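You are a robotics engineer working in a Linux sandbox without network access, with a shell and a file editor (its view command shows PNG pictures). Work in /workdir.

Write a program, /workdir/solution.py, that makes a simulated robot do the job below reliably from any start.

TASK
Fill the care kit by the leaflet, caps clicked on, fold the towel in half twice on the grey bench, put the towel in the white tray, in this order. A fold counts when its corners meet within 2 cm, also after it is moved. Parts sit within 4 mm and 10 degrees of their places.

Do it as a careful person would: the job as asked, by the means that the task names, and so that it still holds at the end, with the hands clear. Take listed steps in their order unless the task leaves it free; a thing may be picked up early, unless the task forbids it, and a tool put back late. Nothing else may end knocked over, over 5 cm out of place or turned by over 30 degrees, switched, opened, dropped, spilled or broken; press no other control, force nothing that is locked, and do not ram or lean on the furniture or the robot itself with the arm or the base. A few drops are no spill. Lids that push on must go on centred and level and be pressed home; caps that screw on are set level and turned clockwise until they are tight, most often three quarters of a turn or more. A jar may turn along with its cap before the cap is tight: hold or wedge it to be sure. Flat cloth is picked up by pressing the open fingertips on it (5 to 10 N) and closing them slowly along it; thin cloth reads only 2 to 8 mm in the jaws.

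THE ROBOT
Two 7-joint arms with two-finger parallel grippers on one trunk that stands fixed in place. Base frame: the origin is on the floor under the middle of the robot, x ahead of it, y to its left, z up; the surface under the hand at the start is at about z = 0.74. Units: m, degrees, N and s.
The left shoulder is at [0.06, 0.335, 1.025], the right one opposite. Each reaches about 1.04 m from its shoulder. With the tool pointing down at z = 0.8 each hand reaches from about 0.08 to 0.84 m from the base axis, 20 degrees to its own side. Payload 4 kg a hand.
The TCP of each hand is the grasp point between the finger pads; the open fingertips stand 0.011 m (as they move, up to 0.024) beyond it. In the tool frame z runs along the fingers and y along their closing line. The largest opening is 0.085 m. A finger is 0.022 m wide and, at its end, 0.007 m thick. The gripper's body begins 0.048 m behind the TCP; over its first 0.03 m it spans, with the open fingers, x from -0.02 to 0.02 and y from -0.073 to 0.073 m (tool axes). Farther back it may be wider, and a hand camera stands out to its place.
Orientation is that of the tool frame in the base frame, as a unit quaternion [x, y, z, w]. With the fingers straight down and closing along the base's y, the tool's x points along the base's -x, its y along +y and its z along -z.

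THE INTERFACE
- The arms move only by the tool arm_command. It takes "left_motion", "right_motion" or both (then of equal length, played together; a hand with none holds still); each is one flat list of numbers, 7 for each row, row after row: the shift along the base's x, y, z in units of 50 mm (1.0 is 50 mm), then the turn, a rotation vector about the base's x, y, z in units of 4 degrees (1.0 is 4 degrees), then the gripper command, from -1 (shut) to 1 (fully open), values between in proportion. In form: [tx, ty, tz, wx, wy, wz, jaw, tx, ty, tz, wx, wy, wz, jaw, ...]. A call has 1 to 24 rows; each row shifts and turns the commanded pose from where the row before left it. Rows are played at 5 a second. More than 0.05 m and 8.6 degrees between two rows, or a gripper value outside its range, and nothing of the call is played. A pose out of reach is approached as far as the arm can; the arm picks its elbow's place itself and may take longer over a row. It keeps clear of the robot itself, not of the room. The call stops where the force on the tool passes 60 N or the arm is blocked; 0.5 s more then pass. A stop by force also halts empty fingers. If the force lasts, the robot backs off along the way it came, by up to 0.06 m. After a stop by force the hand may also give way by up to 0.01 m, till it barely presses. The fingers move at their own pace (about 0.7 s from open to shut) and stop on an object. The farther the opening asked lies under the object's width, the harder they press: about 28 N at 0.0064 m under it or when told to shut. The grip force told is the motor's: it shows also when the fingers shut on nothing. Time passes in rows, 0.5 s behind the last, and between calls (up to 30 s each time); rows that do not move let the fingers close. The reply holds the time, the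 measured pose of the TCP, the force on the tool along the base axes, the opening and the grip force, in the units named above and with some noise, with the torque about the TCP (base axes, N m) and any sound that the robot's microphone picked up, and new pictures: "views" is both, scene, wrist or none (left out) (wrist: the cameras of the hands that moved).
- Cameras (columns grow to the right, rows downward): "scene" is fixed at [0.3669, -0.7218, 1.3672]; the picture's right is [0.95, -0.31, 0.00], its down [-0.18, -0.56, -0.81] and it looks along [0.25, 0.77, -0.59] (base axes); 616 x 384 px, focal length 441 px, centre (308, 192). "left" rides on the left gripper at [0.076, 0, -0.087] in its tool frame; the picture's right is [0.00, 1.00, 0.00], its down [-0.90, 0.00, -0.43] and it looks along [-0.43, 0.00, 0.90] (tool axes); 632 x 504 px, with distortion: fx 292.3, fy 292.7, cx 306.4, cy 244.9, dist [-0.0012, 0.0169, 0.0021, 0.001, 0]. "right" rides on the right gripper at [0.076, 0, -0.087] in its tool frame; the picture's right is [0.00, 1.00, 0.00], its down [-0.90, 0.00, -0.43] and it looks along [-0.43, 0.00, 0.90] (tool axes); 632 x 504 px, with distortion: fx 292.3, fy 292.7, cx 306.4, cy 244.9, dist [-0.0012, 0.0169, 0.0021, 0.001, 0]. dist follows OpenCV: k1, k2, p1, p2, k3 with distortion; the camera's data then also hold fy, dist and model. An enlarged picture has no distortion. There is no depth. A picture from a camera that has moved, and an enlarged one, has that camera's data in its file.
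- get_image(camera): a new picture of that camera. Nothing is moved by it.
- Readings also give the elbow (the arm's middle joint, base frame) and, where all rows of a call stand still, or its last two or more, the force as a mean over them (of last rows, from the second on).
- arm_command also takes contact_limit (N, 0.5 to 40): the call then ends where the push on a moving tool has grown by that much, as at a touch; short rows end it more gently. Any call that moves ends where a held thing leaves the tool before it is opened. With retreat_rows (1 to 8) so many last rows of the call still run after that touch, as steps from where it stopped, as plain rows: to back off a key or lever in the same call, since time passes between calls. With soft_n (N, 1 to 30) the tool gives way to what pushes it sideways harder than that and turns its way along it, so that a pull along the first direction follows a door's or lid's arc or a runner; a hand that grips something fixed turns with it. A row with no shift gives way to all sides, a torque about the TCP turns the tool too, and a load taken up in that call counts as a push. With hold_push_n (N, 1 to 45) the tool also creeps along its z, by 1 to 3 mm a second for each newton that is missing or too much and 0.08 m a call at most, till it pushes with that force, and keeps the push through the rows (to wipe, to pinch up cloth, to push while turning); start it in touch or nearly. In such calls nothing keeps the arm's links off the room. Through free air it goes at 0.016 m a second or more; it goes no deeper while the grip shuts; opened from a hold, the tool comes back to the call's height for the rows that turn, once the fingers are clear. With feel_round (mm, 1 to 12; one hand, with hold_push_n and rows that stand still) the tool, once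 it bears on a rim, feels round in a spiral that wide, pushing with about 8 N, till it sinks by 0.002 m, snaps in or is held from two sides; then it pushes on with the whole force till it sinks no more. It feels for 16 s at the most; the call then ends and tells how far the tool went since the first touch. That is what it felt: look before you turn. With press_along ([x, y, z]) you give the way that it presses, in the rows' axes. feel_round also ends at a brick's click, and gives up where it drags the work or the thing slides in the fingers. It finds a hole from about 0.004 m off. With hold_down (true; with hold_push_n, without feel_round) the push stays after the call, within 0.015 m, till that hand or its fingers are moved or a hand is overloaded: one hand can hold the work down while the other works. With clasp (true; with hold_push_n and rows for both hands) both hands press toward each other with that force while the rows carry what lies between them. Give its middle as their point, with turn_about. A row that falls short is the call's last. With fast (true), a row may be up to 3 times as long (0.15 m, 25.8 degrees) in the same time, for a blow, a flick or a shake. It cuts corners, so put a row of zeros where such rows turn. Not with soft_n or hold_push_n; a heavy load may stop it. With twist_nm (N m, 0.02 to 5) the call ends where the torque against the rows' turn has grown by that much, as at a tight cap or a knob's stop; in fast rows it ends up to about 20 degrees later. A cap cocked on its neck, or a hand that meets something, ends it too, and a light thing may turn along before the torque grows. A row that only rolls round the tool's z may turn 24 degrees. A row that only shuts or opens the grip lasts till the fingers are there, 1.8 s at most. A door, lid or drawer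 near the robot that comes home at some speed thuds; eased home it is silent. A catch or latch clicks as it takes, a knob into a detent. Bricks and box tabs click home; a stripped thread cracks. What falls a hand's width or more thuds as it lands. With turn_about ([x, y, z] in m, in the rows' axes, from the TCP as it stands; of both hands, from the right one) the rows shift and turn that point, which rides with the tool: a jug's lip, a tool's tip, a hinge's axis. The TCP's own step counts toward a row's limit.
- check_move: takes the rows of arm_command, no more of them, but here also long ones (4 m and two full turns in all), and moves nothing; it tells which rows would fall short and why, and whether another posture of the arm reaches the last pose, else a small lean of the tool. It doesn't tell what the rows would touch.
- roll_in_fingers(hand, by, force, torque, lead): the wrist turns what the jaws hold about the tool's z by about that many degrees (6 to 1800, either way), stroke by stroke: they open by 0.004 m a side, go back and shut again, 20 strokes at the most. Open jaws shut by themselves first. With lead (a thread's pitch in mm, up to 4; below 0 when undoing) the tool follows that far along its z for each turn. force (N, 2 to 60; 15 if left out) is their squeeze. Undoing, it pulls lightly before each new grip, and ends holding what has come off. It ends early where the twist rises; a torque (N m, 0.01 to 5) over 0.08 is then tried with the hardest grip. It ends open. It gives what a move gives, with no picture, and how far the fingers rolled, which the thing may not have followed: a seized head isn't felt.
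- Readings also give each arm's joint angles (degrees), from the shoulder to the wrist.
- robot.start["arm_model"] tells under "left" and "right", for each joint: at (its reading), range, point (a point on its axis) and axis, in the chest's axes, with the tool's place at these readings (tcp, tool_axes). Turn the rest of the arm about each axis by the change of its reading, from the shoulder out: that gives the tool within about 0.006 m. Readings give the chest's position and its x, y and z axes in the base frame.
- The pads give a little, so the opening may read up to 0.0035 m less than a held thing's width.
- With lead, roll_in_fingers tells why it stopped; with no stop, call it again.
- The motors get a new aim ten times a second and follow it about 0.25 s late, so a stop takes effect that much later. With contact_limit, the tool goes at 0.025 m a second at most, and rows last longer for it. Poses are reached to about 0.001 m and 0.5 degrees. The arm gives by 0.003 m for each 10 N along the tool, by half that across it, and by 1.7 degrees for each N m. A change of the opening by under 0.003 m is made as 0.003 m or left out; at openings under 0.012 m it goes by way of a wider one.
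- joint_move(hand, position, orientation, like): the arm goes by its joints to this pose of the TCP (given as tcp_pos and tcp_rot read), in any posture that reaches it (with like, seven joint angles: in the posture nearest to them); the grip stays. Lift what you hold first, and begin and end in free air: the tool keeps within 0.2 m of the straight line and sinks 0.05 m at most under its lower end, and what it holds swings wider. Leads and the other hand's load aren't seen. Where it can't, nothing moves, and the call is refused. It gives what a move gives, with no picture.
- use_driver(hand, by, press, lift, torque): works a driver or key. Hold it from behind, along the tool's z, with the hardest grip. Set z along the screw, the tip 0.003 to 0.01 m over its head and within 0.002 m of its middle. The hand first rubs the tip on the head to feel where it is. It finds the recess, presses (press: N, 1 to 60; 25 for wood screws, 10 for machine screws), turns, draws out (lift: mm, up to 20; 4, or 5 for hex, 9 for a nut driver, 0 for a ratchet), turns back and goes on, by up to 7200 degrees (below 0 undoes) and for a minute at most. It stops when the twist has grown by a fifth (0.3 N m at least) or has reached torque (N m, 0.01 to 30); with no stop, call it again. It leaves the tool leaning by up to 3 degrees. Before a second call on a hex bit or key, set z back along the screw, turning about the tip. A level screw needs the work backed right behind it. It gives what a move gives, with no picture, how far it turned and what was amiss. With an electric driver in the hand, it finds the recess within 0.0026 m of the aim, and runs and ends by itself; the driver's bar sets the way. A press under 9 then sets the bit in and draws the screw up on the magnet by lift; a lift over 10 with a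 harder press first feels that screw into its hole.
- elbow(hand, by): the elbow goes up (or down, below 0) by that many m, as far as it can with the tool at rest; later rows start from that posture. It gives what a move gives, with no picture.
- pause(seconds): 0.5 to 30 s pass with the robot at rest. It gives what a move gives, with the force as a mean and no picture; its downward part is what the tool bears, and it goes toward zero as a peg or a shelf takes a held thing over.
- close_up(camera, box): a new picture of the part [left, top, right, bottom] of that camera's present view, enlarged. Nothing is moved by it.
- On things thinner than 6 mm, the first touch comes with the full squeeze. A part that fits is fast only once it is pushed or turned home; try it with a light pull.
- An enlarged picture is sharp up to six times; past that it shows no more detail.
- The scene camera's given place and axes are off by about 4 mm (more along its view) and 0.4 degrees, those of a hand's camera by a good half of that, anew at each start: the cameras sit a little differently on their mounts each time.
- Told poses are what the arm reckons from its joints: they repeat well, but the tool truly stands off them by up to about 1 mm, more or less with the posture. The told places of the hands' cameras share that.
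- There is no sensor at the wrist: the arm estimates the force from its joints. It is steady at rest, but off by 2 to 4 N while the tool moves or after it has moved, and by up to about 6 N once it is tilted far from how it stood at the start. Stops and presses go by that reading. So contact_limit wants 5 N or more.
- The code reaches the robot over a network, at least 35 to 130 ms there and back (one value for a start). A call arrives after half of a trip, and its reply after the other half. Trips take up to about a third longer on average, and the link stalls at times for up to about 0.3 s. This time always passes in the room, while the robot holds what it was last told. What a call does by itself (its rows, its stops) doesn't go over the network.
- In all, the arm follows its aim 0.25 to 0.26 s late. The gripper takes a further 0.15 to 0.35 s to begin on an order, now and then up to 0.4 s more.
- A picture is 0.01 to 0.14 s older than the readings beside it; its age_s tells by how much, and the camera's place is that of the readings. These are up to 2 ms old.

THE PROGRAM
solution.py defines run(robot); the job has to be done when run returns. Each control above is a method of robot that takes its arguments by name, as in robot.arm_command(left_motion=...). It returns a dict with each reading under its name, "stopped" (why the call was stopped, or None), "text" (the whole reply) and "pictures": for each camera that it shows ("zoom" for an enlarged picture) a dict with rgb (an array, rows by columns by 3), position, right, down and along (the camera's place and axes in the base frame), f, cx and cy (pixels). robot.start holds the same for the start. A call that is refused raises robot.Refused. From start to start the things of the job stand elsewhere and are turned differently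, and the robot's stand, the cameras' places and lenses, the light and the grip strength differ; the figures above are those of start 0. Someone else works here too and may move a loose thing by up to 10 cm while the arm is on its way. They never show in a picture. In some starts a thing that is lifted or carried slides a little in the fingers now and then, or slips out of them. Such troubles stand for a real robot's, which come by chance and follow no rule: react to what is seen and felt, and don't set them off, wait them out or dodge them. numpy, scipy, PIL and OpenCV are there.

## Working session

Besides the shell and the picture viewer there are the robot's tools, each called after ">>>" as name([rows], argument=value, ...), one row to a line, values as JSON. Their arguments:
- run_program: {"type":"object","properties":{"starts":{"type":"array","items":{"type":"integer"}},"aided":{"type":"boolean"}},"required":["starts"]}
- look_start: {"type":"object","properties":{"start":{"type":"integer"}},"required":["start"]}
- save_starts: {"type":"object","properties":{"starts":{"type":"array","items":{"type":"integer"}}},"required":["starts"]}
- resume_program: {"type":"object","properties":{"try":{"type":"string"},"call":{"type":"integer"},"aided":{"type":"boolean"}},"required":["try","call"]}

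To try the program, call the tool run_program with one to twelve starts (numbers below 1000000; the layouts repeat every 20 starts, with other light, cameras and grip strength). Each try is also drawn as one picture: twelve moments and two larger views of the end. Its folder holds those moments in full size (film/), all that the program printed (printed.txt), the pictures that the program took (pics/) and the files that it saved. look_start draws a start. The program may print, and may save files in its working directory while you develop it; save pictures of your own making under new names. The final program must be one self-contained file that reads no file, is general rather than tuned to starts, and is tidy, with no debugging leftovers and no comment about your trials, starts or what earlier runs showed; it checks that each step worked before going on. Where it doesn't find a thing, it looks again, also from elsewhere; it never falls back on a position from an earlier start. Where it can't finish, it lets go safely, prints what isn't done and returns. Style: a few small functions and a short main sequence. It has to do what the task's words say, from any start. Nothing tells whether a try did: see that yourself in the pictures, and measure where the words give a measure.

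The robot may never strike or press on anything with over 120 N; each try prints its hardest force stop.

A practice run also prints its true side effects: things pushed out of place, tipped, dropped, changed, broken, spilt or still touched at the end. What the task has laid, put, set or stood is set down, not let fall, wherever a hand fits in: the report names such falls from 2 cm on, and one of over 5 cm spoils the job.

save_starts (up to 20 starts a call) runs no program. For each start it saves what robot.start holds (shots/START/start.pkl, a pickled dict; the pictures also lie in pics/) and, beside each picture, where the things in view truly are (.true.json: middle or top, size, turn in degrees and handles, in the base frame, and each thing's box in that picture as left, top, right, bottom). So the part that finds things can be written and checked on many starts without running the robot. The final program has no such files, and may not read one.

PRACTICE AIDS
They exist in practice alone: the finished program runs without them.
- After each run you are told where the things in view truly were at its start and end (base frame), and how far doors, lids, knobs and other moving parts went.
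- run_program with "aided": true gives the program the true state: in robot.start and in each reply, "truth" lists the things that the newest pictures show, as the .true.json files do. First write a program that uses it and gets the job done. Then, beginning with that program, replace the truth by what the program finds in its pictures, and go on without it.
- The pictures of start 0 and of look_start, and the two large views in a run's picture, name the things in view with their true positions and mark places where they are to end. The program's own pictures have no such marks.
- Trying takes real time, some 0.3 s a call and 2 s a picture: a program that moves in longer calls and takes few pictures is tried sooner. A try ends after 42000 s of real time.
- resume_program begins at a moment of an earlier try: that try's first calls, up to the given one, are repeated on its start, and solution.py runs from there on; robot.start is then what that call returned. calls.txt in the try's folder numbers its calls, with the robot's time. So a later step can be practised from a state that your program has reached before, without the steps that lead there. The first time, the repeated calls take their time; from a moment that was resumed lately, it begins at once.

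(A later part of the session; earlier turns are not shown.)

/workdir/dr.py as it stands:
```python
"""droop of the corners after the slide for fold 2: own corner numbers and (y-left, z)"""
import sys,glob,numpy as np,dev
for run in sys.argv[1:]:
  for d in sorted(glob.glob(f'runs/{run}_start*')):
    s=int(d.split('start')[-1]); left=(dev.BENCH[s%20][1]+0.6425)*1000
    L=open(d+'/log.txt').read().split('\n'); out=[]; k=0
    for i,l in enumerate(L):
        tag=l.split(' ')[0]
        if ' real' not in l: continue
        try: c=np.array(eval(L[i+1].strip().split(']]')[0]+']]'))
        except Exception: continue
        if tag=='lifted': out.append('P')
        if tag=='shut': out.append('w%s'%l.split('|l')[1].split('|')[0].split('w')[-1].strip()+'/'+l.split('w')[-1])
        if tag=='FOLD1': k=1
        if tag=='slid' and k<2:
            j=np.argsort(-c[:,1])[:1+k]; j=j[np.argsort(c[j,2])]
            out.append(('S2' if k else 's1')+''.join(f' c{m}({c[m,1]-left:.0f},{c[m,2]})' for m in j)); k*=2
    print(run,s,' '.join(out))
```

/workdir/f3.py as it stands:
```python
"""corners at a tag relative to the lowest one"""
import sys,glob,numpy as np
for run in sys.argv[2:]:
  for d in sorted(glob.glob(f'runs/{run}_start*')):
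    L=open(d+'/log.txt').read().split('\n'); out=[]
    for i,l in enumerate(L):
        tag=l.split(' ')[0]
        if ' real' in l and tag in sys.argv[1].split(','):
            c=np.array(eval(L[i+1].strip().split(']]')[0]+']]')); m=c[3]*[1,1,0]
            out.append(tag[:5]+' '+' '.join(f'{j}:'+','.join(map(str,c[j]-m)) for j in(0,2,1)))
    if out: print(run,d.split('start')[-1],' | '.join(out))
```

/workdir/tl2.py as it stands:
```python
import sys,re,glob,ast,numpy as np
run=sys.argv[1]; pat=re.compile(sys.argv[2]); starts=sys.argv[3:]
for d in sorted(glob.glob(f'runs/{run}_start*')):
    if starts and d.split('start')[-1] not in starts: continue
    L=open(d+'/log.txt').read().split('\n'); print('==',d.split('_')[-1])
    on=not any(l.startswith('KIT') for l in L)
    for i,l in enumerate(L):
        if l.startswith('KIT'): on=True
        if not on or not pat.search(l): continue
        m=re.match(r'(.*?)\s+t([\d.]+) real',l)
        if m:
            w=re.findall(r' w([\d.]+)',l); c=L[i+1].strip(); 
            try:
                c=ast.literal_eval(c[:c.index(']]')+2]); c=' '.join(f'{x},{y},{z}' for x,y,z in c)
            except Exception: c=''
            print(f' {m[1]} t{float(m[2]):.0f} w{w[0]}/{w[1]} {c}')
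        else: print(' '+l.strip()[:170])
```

View /workdir/viz/a.png

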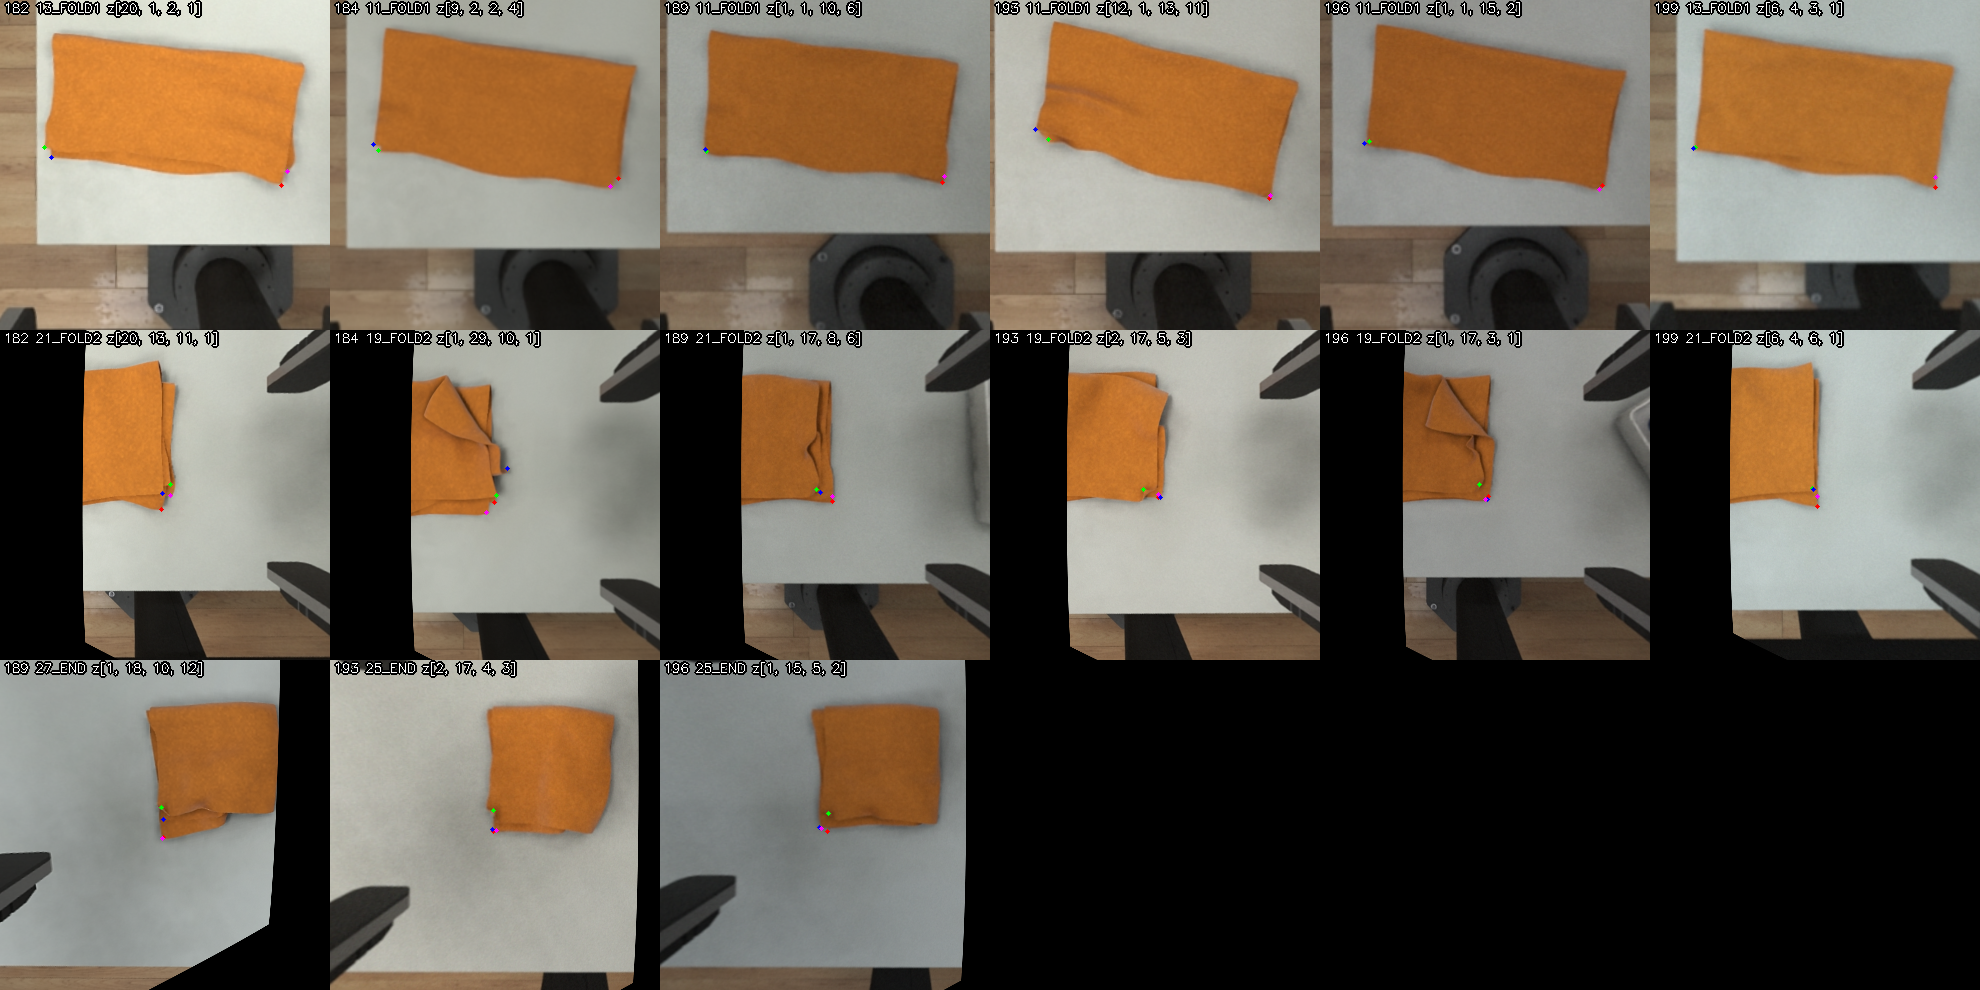

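```bash
cd /workdir; grep -h "real" runs/053_start182/log.txt | tail -2 | cut -c1-200; grep -n "again" exp_towel1[0-3].py | cut -c1-200
```

```text
under      t279.4 real1548 stop=None |l [0.446, 0.314, 0.786] F[1.6, -1.1, -2.0] w79.2 |r [0.481, -0.55, 1.02] F[-1.1, -0.5, 0.3] w85.1
gripped    t284.2 real1562 stop=None |l [0.447, 0.336, 0.752] F[2.5, -0.4, 0.6] w0.0 |r [0.481, -0.55, 1.02] F[-1.1, -0.5, 0.4] w85.1
```

```bash
cd /workdir && python3 tl2.py 053 '.' 182 | tail -42 | cut -c1-200; python3 tl2.py 053 '.' 199 | tail -22 | cut -c1-200; python3 tl2.py 053 '.' 189 | tail -22 | cut -c1-200
```

```text
 [[402, 57, 20], [418, 342, 1], [408, 334, 1], [417, 46, 1]] 0.52 0.76
 gripped t205 w2.5/85.1 402,57,20 419,343,1 409,335,0 417,46,1
 [[402, 57, 20], [419, 343, 1], [409, 335, 0], [417, 46, 1]] 0.52 0.76
 left off [[-46, -9, -28], [-56, -8, -20]] w 2.5
 arc2 t210 w2.5/85.1 401,57,20 429,142,54 423,143,51 416,46,1
 [[401, 57, 20], [429, 142, 54], [423, 143, 51], [416, 46, 1]] 0.34 0.804
 corner [([417.0, 45.0], 62, 0.13)]
 stack err [[1, -1], [16, -12]]
 over t213 w2.5/85.1 400,56,19 426,55,30 419,57,25 415,44,1
 [[400, 56, 19], [426, 55, 30], [419, 57, 25], [415, 44, 1]] 0.28 0.776
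 off t217 w17.7/85.1 401,57,20 429,46,13 418,55,11 415,43,1
 [[401, 57, 20], [429, 46, 13], [418, 55, 11], [415, 43, 1]] 0.28 0.772
 find t221 w85.1/85.1 401,57,20 429,46,13 418,55,11 415,43,1
 [[401, 57, 20], [429, 46, 13], [418, 55, 11], [415, 43, 1]] 0.28 0.772
 corner [([422.0, 38.0], 124, 0.01), ([397.0, 57.0], 103, 0.27)]
 FOLD2 t221 w85.1/85.1 401,57,20 429,46,13 418,55,11 415,43,1
 [[401, 57, 20], [429, 46, 13], [418, 55, 11], [415, 43, 1]] 0.28 0.772
 slid t231 w85.1/85.1 392,341,-15 392,314,7 399,325,1 388,317,-12
 [[392, 341, -15], [392, 314, 7], [399, 325, 1], [388, 317, -12]] 0.26 0.773
 find t233 w85.1/85.1 392,341,-15 392,314,7 399,325,1 388,317,-12
 [[392, 341, -15], [392, 314, 7], [399, 325, 1], [388, 317, -12]] 0.26 0.773
 edge 0.0 overhang 0.008
 slid t240 w85.1/85.1 404,350,-710 516,325,-665 535,359,-723 389,393,-739
 [[404, 350, -710], [516, 325, -665], [535, 359, -723], [389, 393, -739]] 0.27 0.075
 find t242 w85.1/85.1 407,339,-700 541,304,-727 540,357,-714 382,404,-739
 [[407, 339, -700], [541, 304, -727], [540, 357, -714], [382, 404, -739]] 0.29 0.041
 edge 0.0 overhang 0.024
 under t251 w79.2/85.1 407,339,-700 541,304,-727 540,357,-714 382,404,-739
 [[407, 339, -700], [541, 304, -727], [540, 357, -714], [382, 404, -739]] 0.29 0.041
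 gripped t255 w0.0/85.1 407,339,-700 541,304,-727 540,357,-714 382,404,-739
 [[407, 339, -700], [541, 304, -727], [540, 357, -714], [382, 404, -739]] 0.29 0.041
 slid t269 w85.1/85.1 407,339,-700 541,304,-727 540,357,-714 382,404,-739
 [[407, 339, -700], [541, 304, -727], [540, 357, -714], [382, 404, -739]] 0.29 0.041
 find t271 w85.1/85.1 407,339,-700 541,304,-727 540,357,-714 382,404,-739
 [[407, 339, -700], [541, 304, -727], [540, 357, -714], [382, 404, -739]] 0.29 0.041
 edge 0.0 overhang 0.024
 under t279 w79.2/85.1 407,339,-700 541,304,-727 540,357,-714 382,404,-739
 [[407, 339, -700], [541, 304, -727], [540, 357, -714], [382, 404, -739]] 0.29 0.041
 gripped t284 w0.0/85.1 407,339,-700 541,304,-727 540,357,-714 382,404,-739
 [[407, 339, -700], [541, 304, -727], [540, 357, -714], [382, 404, -739]] 0.29 0.041
 Beginning anew: the left hand did not get the towel's edge
 Not done: fold the towel twice, put the towel in the tray (the towel was not found on the bench).
 [[376, 91, 6], [397, 96, 4], [396, 96, 6], [387, 90, 1]] 0.27 0.772
 corner [([374.0, 91.0], 77, 0.62)]
 FOLD2 t234 w85.3/85.3 376,91,6 397,96,4 396,96,6 387,90,1
 [[376, 91, 6], [397, 96, 4], [396, 96, 6], [387, 90, 1]] 0.27 0.772
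 slid t243 w85.3/85.3 375,392,-5 379,372,1 379,374,2 373,371,-15
 [[375, 392, -5], [379, 372, 1], [379, 374, 2], [373, 371, -15]] 0.28 0.772
 find t245 w85.3/85.3 375,392,-5 379,372,1 379,374,2 373,371,-15
 [[375, 392, -5], [379, 372, 1], [379, 374, 2], [373, 371, -15]] 0.28 0.772
 edge 0.0 overhang 0.03
 under t254 w79.2/85.3 375,392,10 379,373,5 379,374,7 375,382,-4
 [[375, 392, 10], [379, 373, 5], [379, 374, 7], [375, 382, -4]] 0.28 0.772
 gripped t259 w4.1/85.3 375,390,18 380,371,15 381,374,18 376,382,-4
 [[375, 390, 18], [380, 371, 15], [381, 374, 18], [376, 382, -4]] 0.28 0.773
 left off [[-48, 8, -32], [-43, 11, -13], [-42, 13, -16], [-47, -11, -17]] w 4.1
 tip err [-2, 1, -1]
 offered t269 w4.1/69.3 402,119,346 405,110,326 406,114,329 381,115,333
 [[402, 119, 346], [405, 110, 326], [406, 114, 329], [381, 115, 333]] 0.1 1.086
 right off [[-18, -2, -27], [4, -1, -19], [0, -2, -19], [-4, 1, -27]] w 3.5
 Beginning anew: the right hand did not get all layers
 look area 0.0212 t289 w83.5/85.3 650,161,4 647,159,3 655,165,4 519,191,28
 [[650, 161, 4], [647, 159, 3], [655, 165, 4], [519, 191, 28]] 0.26 0.772
 Not done: fold the towel twice, put the towel in the tray (dev time limit).
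 [[447, 447, -2], [466, 427, 21], [460, 433, 10], [445, 439, 5]] 0.27 0.761
 gripped t248 w4.0/85.2 449,448,0 470,427,23 461,431,16 445,439,8
 [[449, 448, 0], [470, 427, 23], [461, 431, 16], [445, 439, 8]] 0.26 0.763
 left off [[-46, -12, -32], [-25, 17, -20], [-34, 9, -21], [-50, -1, -26]] w 4.0
 tip err [15, 2, 5]
 offered t258 w4.0/69.1 445,178,344 483,184,322 476,176,329 453,170,341
 [[445, 178, 344], [483, 184, 322], [476, 176, 329], [453, 170, 341]] 0.1 1.084
 right off [[-17, 1, -8], [-3, -3, 4], [-8, -2, -12], [-8, -2, -28]] w 4.8
 passed t266 w30.0/4.8 467,184,332 470,183,314 470,175,329 470,163,340
 [[467, 184, 332], [470, 183, 314], [470, 175, 329], [470, 163, 340]] 0.11 1.08
 ways [np.float64(0.45), np.float64(0.51), np.float64(0.2)]
 overtray t269 w30.0/4.8 659,72,298 660,68,280 654,63,295 645,54,306
 [[659, 72, 298], [660, 68, 280], [654, 63, 295], [645, 54, 306]] 0.11 1.046
 laid t275 w30.0/4.8 537,195,21 547,183,17 535,187,26 522,187,38
 [[537, 195, 21], [547, 183, 17], [535, 187, 26], [522, 187, 38]] 0.24 0.778
 off t279 w30.0/18.0 511,190,1 545,184,19 530,186,12 509,187,17
 [[511, 190, 1], [545, 184, 19], [530, 186, 12], [509, 187, 17]] 0.25 0.77
 patted t284 w30.0/0.0 507,189,1 545,185,18 530,186,10 508,187,12
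 [[507, 189, 1], [545, 185, 18], [530, 186, 10], [508, 187, 12]] 0.25 0.77
 END t287 w30.0/85.2 507,189,1 545,185,18 530,186,10 508,187,12
 [[507, 189, 1], [545, 185, 18], [530, 186, 10], [508, 187, 12]] 0.25 0.77
 in tray [[-81, 64], [-43, 60], [-58, 61], [-80, 62]]
```

```bash
cd /workdir && grep -n "VARIANT\|CFG\['v'\]\|STARTS" exp_towel12.py | cut -c1-220; python3 tl2.py 050 'VARIANT|anew|Not done' | paste -s | sed 's/== /\n/g' | cut -c1-250; python3 dr.py 050; python3 f3.py FOLD1,FOLD2,END 050; python3 f3.py FOLD1,FOLD2,END 052 045
```

```text
44:    dev.log('KIT done',self.arms.reply['t'],CFG['v']); real_survey(self)
47:Towel.to_middle=lambda self,end:self.uncurl(end[0]+MIDDLE,-20) if CFG['v']=='A2' else real_middle(self,end)
48:Towel.ahead=lambda self,layers:MIDDLE if layers==2 and CFG['v']=='A2' else AHEAD
51:    CFG['n']=CFG.get('n',0)+1; real_first(self,hold,CFG['v']=='B' and CFG['n']==1)
66:    s=dev.start_no(); dev.watch(robot,None); dev.count_pics(robot); CFG.clear(); k=STARTS.index(s) if s in STARTS else s
70:STARTS=[140,141,142,143,144,145,146,147,149,150,151,152]

start140	
start141	
start142	 Beginning anew: the corners are not clean	
start143	 Beginning anew: the corners are not clean	
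start144	
start145	 Beginning anew: the corners are not clean	
start146	
start147	
start149	 Beginning anew: the corners are not clean	
start150	
start151	
start152	 Beginning anew: the corners are not clean
050 140 w5.8/6.8 P s1 c2(28,-9) P S2 c1(16,-21) c2(26,0)
050 141 w2.8/6.4 P s1 c2(28,-4) P S2 c1(6,-21) c2(26,-4)
050 142 w7.6/4.9 P s1 c2(28,-2) P s1 c1(8,-25) P S2 c2(27,-11) c1(19,-6)
050 143 w3.2/3.2 P s1 c2(27,-2) P s1 c1(15,-21) P S2 c2(25,-16) c1(19,-9)
050 144 w4.4/3.2 P s1 c2(28,-6) P S2 c1(28,-8) c2(24,0)
050 145 w7.6/3.6 P s1 c2(28,-4) P s1 c1(8,-27) P S2 c2(20,-19) c1(21,-17)
050 146 w7.5/2.4 P s1 c2(22,1) P S2 c1(20,-13) c2(20,2)
050 147 w4.4/6.4 P s1 c2(29,-7) P S2 c1(10,-22) c2(28,-4)
050 149 w8.1/3.6 P s1 c2(26,-7) P s1 c1(-4,1) s1 c1(12,-2) P S2 c2(26,-15) c1(8,1)
050 150 w4.4/6.1 P s1 c2(26,-17) P S2 c1(19,-18) c2(27,-7)
050 151 w8.5/3.2 P s1 c2(28,-7) P S2 c1(28,-14) c2(28,-7)
050 152 w4.0/10.7 P s1 c2(29,-4) P s1 c1(23,-24) P S2 c2(29,-5) c1(24,-3)
050 140 FOLD1 0:-3,2,4 2:30,287,7 1:31,291,1 | FOLD2 0:-4,2,3 2:1,-12,1 1:6,-4,14 | END 0:-3,-3,5 2:-12,7,7 1:1,3,12
050 141 FOLD1 0:-1,-1,4 2:23,286,14 1:25,289,1 | FOLD2 0:-1,0,1 2:9,-2,9 1:-14,51,31 | END 0:-12,-4,6 2:-28,1,5 1:-41,37,12
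050 142 FOLD1 0:-8,-3,8 2:33,294,1 1:30,286,2 | FOLD2 0:-9,-2,8 2:22,-17,11 1:14,-15,14 | END 0:-2,-8,13 2:3,-7,15 1:1,-3,15
050 143 FOLD1 0:-7,-1,3 2:32,291,2 1:35,282,3 | FOLD2 0:-7,-2,3 2:-25,-7,1 1:26,-25,12 | END 0:-136,-82,14 2:-161,-101,10 1:-112,-84,5
050 144 FOLD1 0:-6,2,5 2:27,289,3 1:26,294,1 | FOLD2 0:-7,2,2 2:-2,-4,4 1:-7,2,7 | END 0:0,-5,5 2:-8,-9,5 1:-14,5,5
050 145 FOLD1 0:-6,1,1 2:24,294,1 1:27,293,3 | FOLD2 0:-7,0,1 2:-3,1,11 1:-2,-4,11 | END 0:18,4,5 2:31,15,5 1:31,10,5
050 146 FOLD1 0:-4,4,3 2:28,284,10 1:29,291,1 | FOLD2 0:-3,5,3 2:23,-5,5 1:36,-2,13 | END 0:-6,6,5 2:12,0,9 1:22,5,21
050 147 FOLD1 0:-2,2,5 2:34,290,6 1:36,290,1 | FOLD2 0:-5,3,3 2:5,-2,4 1:-15,25,26 | END 0:-11,-5,5 2:4,-11,5 1:-9,-16,12
050 149 FOLD1 0:-2,-21,8 2:23,294,2 1:27,270,3 | FOLD2 0:-3,-19,8 2:22,-24,2 1:11,-7,15 | END 0:-30,-1,7 2:-19,-27,7 1:-20,-16,9
050 150 FOLD1 0:2,-2,7 2:39,290,6 1:39,289,3 | FOLD2 0:2,-1,7 2:31,-14,5 1:31,-6,11 | END 0:18,14,6 2:22,12,5 1:3,23,16
050 151 FOLD1 0:2,0,5 2:41,290,6 1:48,291,4 | FOLD2 0:2,1,1 2:-2,7,4 1:61,102,18 | END 0:5,-4,5 2:-18,39,16 1:77,-48,39
050 152 FOLD1 0:-4,-2,2 2:26,294,3 1:24,290,2 | FOLD2 0:-5,-3,3 2:31,-15,7 1:24,-18,9 | END 0:-19,-1,5 2:22,-9,10 1:18,-17,10
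052 160 FOLD1 0:-7,7,1 2:38,288,5 1:40,296,1 | FOLD2 0:-8,6,1 2:-15,25,2 1:-12,25,14 | END 0:-13,-16,5 2:23,-5,5 1:46,8,20
052 161 FOLD1 0:-6,5,4 2:54,286,10 1:61,289,1 | FOLD2 0:-7,2,3 2:-5,4,5 1:11,28,18 | END 0:-12,-13,5 2:4,5,10 1:35,-10,31
052 162 FOLD1 0:1,-2,4 2:67,284,3 1:71,283,1 | FOLD2 0:2,-2,2 2:-1,7,4 1:13,32,15 | END 0:-21,0,26 2:-4,-15,9 1:-13,-55,23
052 165 FOLD1 0:-5,7,5 2:64,284,9 1:74,290,1 | FOLD2 0:-7,6,4 2:0,1,5 1:4,33,15 | END 0:10,37,30 2:2,6,35 1:-129,-11,35
052 166 FOLD1 0:-15,9,1 2:37,283,11 1:45,292,1
052 167 FOLD1 0:10,-1,1 2:63,288,10 1:59,289,1 | FOLD2 0:10,-1,1 2:-16,-1,1 1:8,27,23 | END 0:-11,7,5 2:18,-7,5 1:-3,-42,18
052 168 FOLD1 0:2,1,5 2:50,286,6 1:52,291,1 | FOLD2 0:3,2,3 2:-8,14,4 1:-3,15,6 | END 0:8,2,8 2:-11,-5,7 1:-20,2,13
052 169 FOLD1 0:-7,3,2 2:49,286,11 1:52,291,1 | FOLD2 0:-8,2,1 2:-19,8,1 1:-24,15,11
052 172 FOLD1 0:2,1,3 2:51,285,13 1:52,289,1 | FOLD2 0:2,2,1 2:2,2,5 1:20,28,18 | END 0:3,-2,5 2:3,-1,10 1:23,24,26
052 178 FOLD1 0:-1,4,3 2:41,286,12 1:51,293,1 | FOLD2 0:-2,5,1 2:-5,-1,3 1:14,9,17 | END 0:-3,1,11 2:-4,-4,13 1:17,10,26
045 40 FOLD1 0:0,3,1 2:-1,291,4 1:11,296,1 | FOLD2 0:1,3,1 2:-1,-2,3 1:13,4,15 | END 0:9,1,5 2:3,1,8 1:11,-14,20
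045 41 FOLD1 0:-1,1,6 2:-28,271,4 1:-17,290,1 | FOLD2 0:-1,1,2 2:-2,-4,7 1:2,12,23 | END 0:2,-9,14 2:7,8,29 1:18,-4,31
045 42 FOLD1 0:-2,9,3 2:-2,290,14 1:8,297,1 | FOLD2 0:-3,10,3 2:2,3,4 1:13,16,22 | END 0:-50,-89,6 2:3,-6,6 1:2,-22,19
045 43 FOLD1 0:-1,-1,3 2:12,290,14 1:17,293,1 | FOLD2 0:-2,0,1 2:0,-2,4 1:14,7,18 | END 0:-1,-4,6 2:2,1,9 1:10,10,21
045 48 END 0:-182,42,9 2:8,147,4 1:-156,282,26
045 53 FOLD1 0:-6,0,6 2:53,280,8 1:78,279,1 | FOLD2 0:-7,0,4 2:2,-4,6 1:25,4,15 | END 0:-39,17,81 2:12,16,1 1:-24,3,13
045 57 FOLD1 0:9,-7,1 2:34,289,8 1:35,286,1 | FOLD2 0:8,-5,1 2:7,-7,2 1:11,15,18 | END 0:7,-19,18 2:-2,-5,19 1:22,4,25
045 58 END 0:-4,-40,20 2:-111,222,2 1:28,115,1
045 67 FOLD1 0:-3,1,10 2:8,296,1 1:-2,289,4 | FOLD2 0:-4,1,9 2:18,-4,21 1:5,-3,12 | END 0:15,-2,1 2:3,-16,2 1:10,-8,1
045 72 END 0:-37,225,13 2:28,-28,24 1:52,247,19
```

```bash
cd /workdir && python3 tl2.py 053 'VARIANT|FOLD1|quad|left off|right off|stack err|^over|^off|landed|near err|corner \[|tip err|span' 182 189 193 196 199 | grep -v '^ \[\[' | cut -c1-150
```

```text
== start182
 VARIANT Gl
 span 0.082
 corner [([425.0, -99.0], 84, 0.9)]
 span 0.155
 corner [([377.0, -44.0], 77, 0.65)]
 tip err [0, 0, 0]
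 right off [[-30, 1, -22]] w 2.1
 corner [([326.0, 198.0], 88, 0.93)]
 left off [[-22, 1, -26]] w 2.1
 span 0.252
 near err [([2, 1], 'z', 2, 'gap', 2), ([3, -3], 'z', 3, 'gap', 6)] 290
 near err [([2, 1], 'z', 2, 'gap', 3), ([3, -3], 'z', 4, 'gap', 6)] 290
 landed t171 w2.1/2.1 391,20,34 429,296,30 405,291,2 389,6,4
 off t175 w18.1/17.7 374,17,20 417,299,1 405,291,2 388,4,1
 FOLD1 t180 w85.1/85.1 374,17,20 417,299,1 405,291,2 388,4,1
 quad [[408.0, 290.0], [374.0, 13.0], [554.0, 287.0], [517.0, -14.0]] [308. 154.] 0.0439
 corner [([406.0, 294.0], 99, 0.25)]
 left off [[-46, -9, -28], [-56, -8, -20]] w 2.5
 corner [([417.0, 45.0], 62, 0.13)]
 stack err [[1, -1], [16, -12]]
 over t213 w2.5/85.1 400,56,19 426,55,30 419,57,25 415,44,1
 off t217 w17.7/85.1 401,57,20 429,46,13 418,55,11 415,43,1
 corner [([422.0, 38.0], 124, 0.01), ([397.0, 57.0], 103, 0.27)]
== start189
 VARIANT Al
 span 0.204
 corner [([423.0, 70.0], 85, 0.89)]
 tip err [0, -1, 1]
 right off [[-28, 4, -21]] w 1.6
 corner [([389.0, 321.0], 92, 0.99)]
 left off [[-25, 2, -23]] w 1.6
 span 0.243
 near err [([-6, -8], 'z', 1, 'gap', 4), ([2, 0], 'z', 1, 'gap', -5)] 280
 near err [([-3, -4], 'z', 1, 'gap', 3), ([2, 3], 'z', 1, 'gap', -4)] 284
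 landed t145 w1.6/1.6 410,72,1 447,361,1 455,353,28 415,79,23
 off t150 w17.5/18.4 409,74,1 446,362,1 449,361,10 416,74,6
 FOLD1 t153 w85.2/85.2 409,74,1 446,362,1 449,361,10 416,74,6
 quad [[448.0, 362.0], [411.0, 76.0], [592.0, 356.0], [552.0, 58.0]] [305. 152.] 0.0433
 corner [([443.0, 364.0], 85, 0.82)]
 left off [[-43, -12, -10], [-54, -4, -17]] w 4.0
 corner [([455.0, 147.0], 62, 0.13)]
 stack err [[7, 7], [0, 6]]
 over t215 w3.6/85.2 448,140,1 465,167,29 459,157,13 455,141,7
 off t219 w18.4/85.2 448,140,1 463,162,17 459,156,8 455,141,6
 corner [([447.0, 139.0], 79, 0.68)]
 left off [[-46, -12, -32], [-25, 17, -20], [-34, 9, -21], [-50, -1, -26]] w 4.0
 tip err [15, 2, 5]
 offered t258 w4.0/69.1 445,178,344 483,184,322 476,176,329 453,170,341
 right off [[-17, 1, -8], [-3, -3, 4], [-8, -2, -12], [-8, -2, -28]] w 4.8
 overtray t269 w30.0/4.8 659,72,298 660,68,280 654,63,295 645,54,306
 off t279 w30.0/18.0 511,190,1 545,184,19 530,186,12 509,187,17
== start193
 VARIANT Gp
 span 0.141
 corner [([405.0, -67.0], 84, 0.89)]
 tip err [3, -1, 1]
 right off [[-29, 6, -19]] w 1.5
 corner [([345.0, 181.0], 92, 0.98)]
 left off [[-25, 0, -22]] w 1.5
 span 0.239
 near err [([1, 5], 'z', 1, 'gap', 9), ([-17, 11], 'z', 19, 'gap', 1)] 266
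 near err [([1, 5], 'z', 1, 'gap', 8), ([-9, 6], 'z', 19, 'gap', 3)] 274
 landed t146 w1.5/1.5 368,-19,17 435,244,1 449,240,33 368,-6,27
 off t151 w17.7/18.3 365,-21,12 435,244,1 447,256,13 368,-23,11
 FOLD1 t162 w85.3/85.3 365,-21,12 435,244,1 447,256,13 368,-23,11
 quad [[447.0, 257.0], [365.0, -23.0], [577.0, 236.0], [503.0, -58.0]] [306. 152.] 0.0428
 corner [([448.0, 256.0], 88, 0.15), ([432.0, 242.0], 116, 0.01)]
 left off [[-42, -11, -4], [-56, 0, -27]] w 2.5
 corner [([438.0, 45.0], 78, 0.68)]
 stack err [[-9, -3], [-6, -5]]
 over t196 w2.5/85.3 442,48,7 447,74,26 442,48,17 446,48,7
 off t200 w18.3/85.3 441,48,2 451,68,17 441,46,5 445,48,3
 corner [([445.0, 44.0], 102, 0.51)]
 left off [[-38, -4, -36], [-21, 13, -32], [-39, -2, -39], [-39, -3, -33]] w 4.0
 tip err [8, -9, 3]
 offered t240 w4.0/69.1 409,80,340 430,95,325 411,82,342 410,79,337
 right off [[-19, 1, -16], [-19, -10, 3], [-23, -1, -17], [-16, 0, -16]] w 4.0
 overtray t252 w30.1/4.0 608,-30,307 623,-32,292 608,-32,309 606,-33,304
 off t262 w30.1/18.3 470,97,2 498,92,17 473,98,4 471,93,3
== start196
 VARIANT Ap
 span 0.174
 corner [([463.0, -83.0], 83, 0.84)]
 tip err [-2, -1, 0]
 right off [[-29, 0, -20]] w 1.5
 corner [([386.0, 163.0], 92, 0.98)]
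 left off [[-25, 2, -24]] w 1.5
 span 0.24
 near err [([-9, -9], 'z', 1, 'gap', 0), ([-7, 9], 'z', 10, 'gap', -9)] 267
 near err [([-5, -6], 'z', 1, 'gap', 1), ([-7, 9], 'z', 10, 'gap', -5)] 272
 landed t144 w1.5/1.5 398,-21,9 449,261,1 456,260,28 393,-10,22
 off t149 w18.5/18.5 396,-22,1 450,262,1 447,264,15 392,-17,2
 FOLD1 t152 w85.1/85.1 396,-22,1 450,262,1 447,264,15 392,-17,2
 quad [[447.0, 264.0], [394.0, -18.0], [590.0, 252.0], [534.0, -48.0]] [307. 154.] 0.0434
 corner [([446.0, 266.0], 92, 0.92)]
 left off [[-32, -10, -22], [-57, 1, -29]] w 3.3
 corner [([442.0, 46.0], 83, 0.69)]
 stack err [[-6, -1], [-2, -5]]
 over t187 w3.0/85.1 447,47,1 466,72,37 444,52,20 443,51,2
 off t191 w18.5/85.1 447,47,1 462,61,17 444,49,3 443,51,1
 corner [([442.0, 47.0], 92, 0.97)]
 left off [[-43, -7, -27], [-36, 17, -18], [-44, -5, -34], [-42, -5, -32]] w 4.1
 tip err [13, -8, 6]
 offered t232 w3.7/69.2 449,77,334 482,76,322 455,78,340 454,77,338
 right off [[-10, 1, -13], [-2, -1, -1], [-19, -1, -19], [-16, 0, -18]] w 4.1
 overtray t244 w29.6/4.1 654,-36,298 657,-36,283 656,-37,307 655,-36,305
 off t253 w29.6/18.5 518,85,1 542,80,15 523,94,5 521,93,2
== start199
 VARIANT Pl
 span 0.113
 corner [([385.0, 96.0], 84, 0.86)]
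 span 0.153
 corner [([336.0, 36.0], 90, 0.97)]
 tip err [2, -1, -2]
 right off [[-32, 0, -27]] w 1.7
 corner [([296.0, 279.0], 82, 0.81)]
 left off [[-21, 2, -24]] w 1.7
 span 0.246
 near err [([-10, -5], 'z', 9, 'gap', 2), ([4, 1], 'z', 1, 'gap', -1)] 287
 near err [([-7, -4], 'z', 9, 'gap', 3), ([4, 1], 'z', 1, 'gap', 0)] 290
 landed t172 w1.7/1.7 347,57,37 400,328,29 386,336,8 351,42,1
 off t177 w17.7/18.3 338,45,6 386,334,4 384,337,3 349,43,1
 FOLD1 t187 w84.7/85.3 338,45,6 386,334,4 384,337,3 349,43,1
 quad [[384.0, 334.0], [339.0, 46.0], [527.0, 322.0], [483.0, 24.0]] [305. 154.] 0.0434
 corner [([384.0, 337.0], 91, 0.98)]
 left off [[-57, -7, -22], [-56, -8, -25]] w 2.3
 corner [([395.0, 93.0], 62, 0.13)]
 stack err [[8, 3], [18, 2]]
 over t226 w2.3/85.3 376,91,6 397,99,18 401,101,27 387,90,1
 off t230 w18.3/85.3 376,91,6 397,96,4 396,96,6 387,90,1
 corner [([374.0, 91.0], 77, 0.62)]
 left off [[-48, 8, -32], [-43, 11, -13], [-42, 13, -16], [-47, -11, -17]] w 4.1
 tip err [-2, 1, -1]
 offered t269 w4.1/69.3 402,119,346 405,110,326 406,114,329 381,115,333
 right off [[-18, -2, -27], [4, -1, -19], [0, -2, -19], [-4, 1, -27]] w 3.5
```

```bash
cd /workdir && python3 z2.py 5 400 '053_199,189,182:arc2|over:scene' '053_199,189:offered:scene' '053_199,189:offered:right'
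```

```text
10
```

View /workdir/viz/a.png

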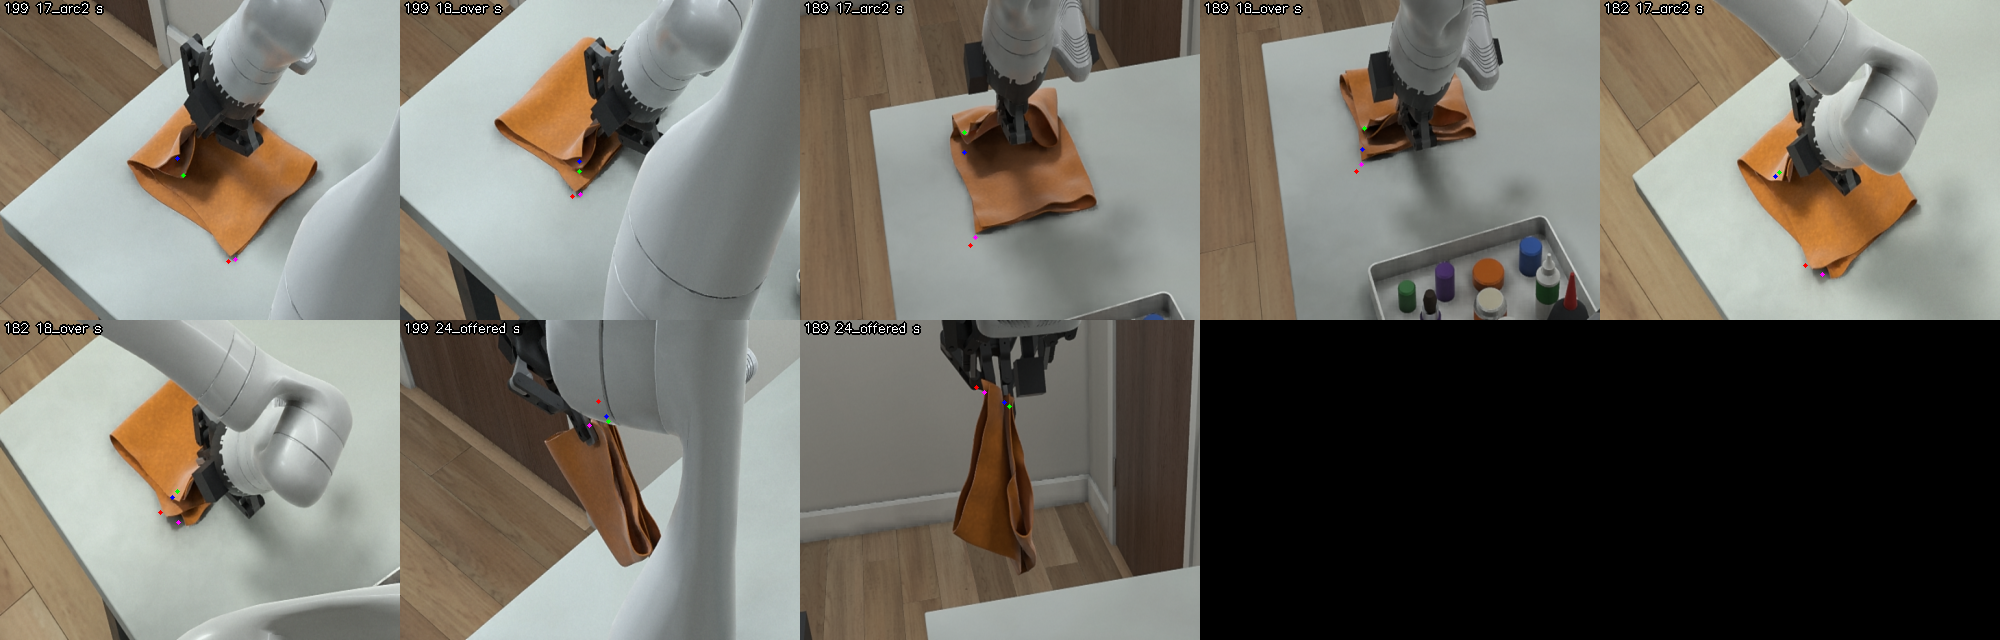

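```bash
cd /workdir && python3 z2.py 3 560 '053_199,189,193:arc2:left:w'
```

```text
3
```

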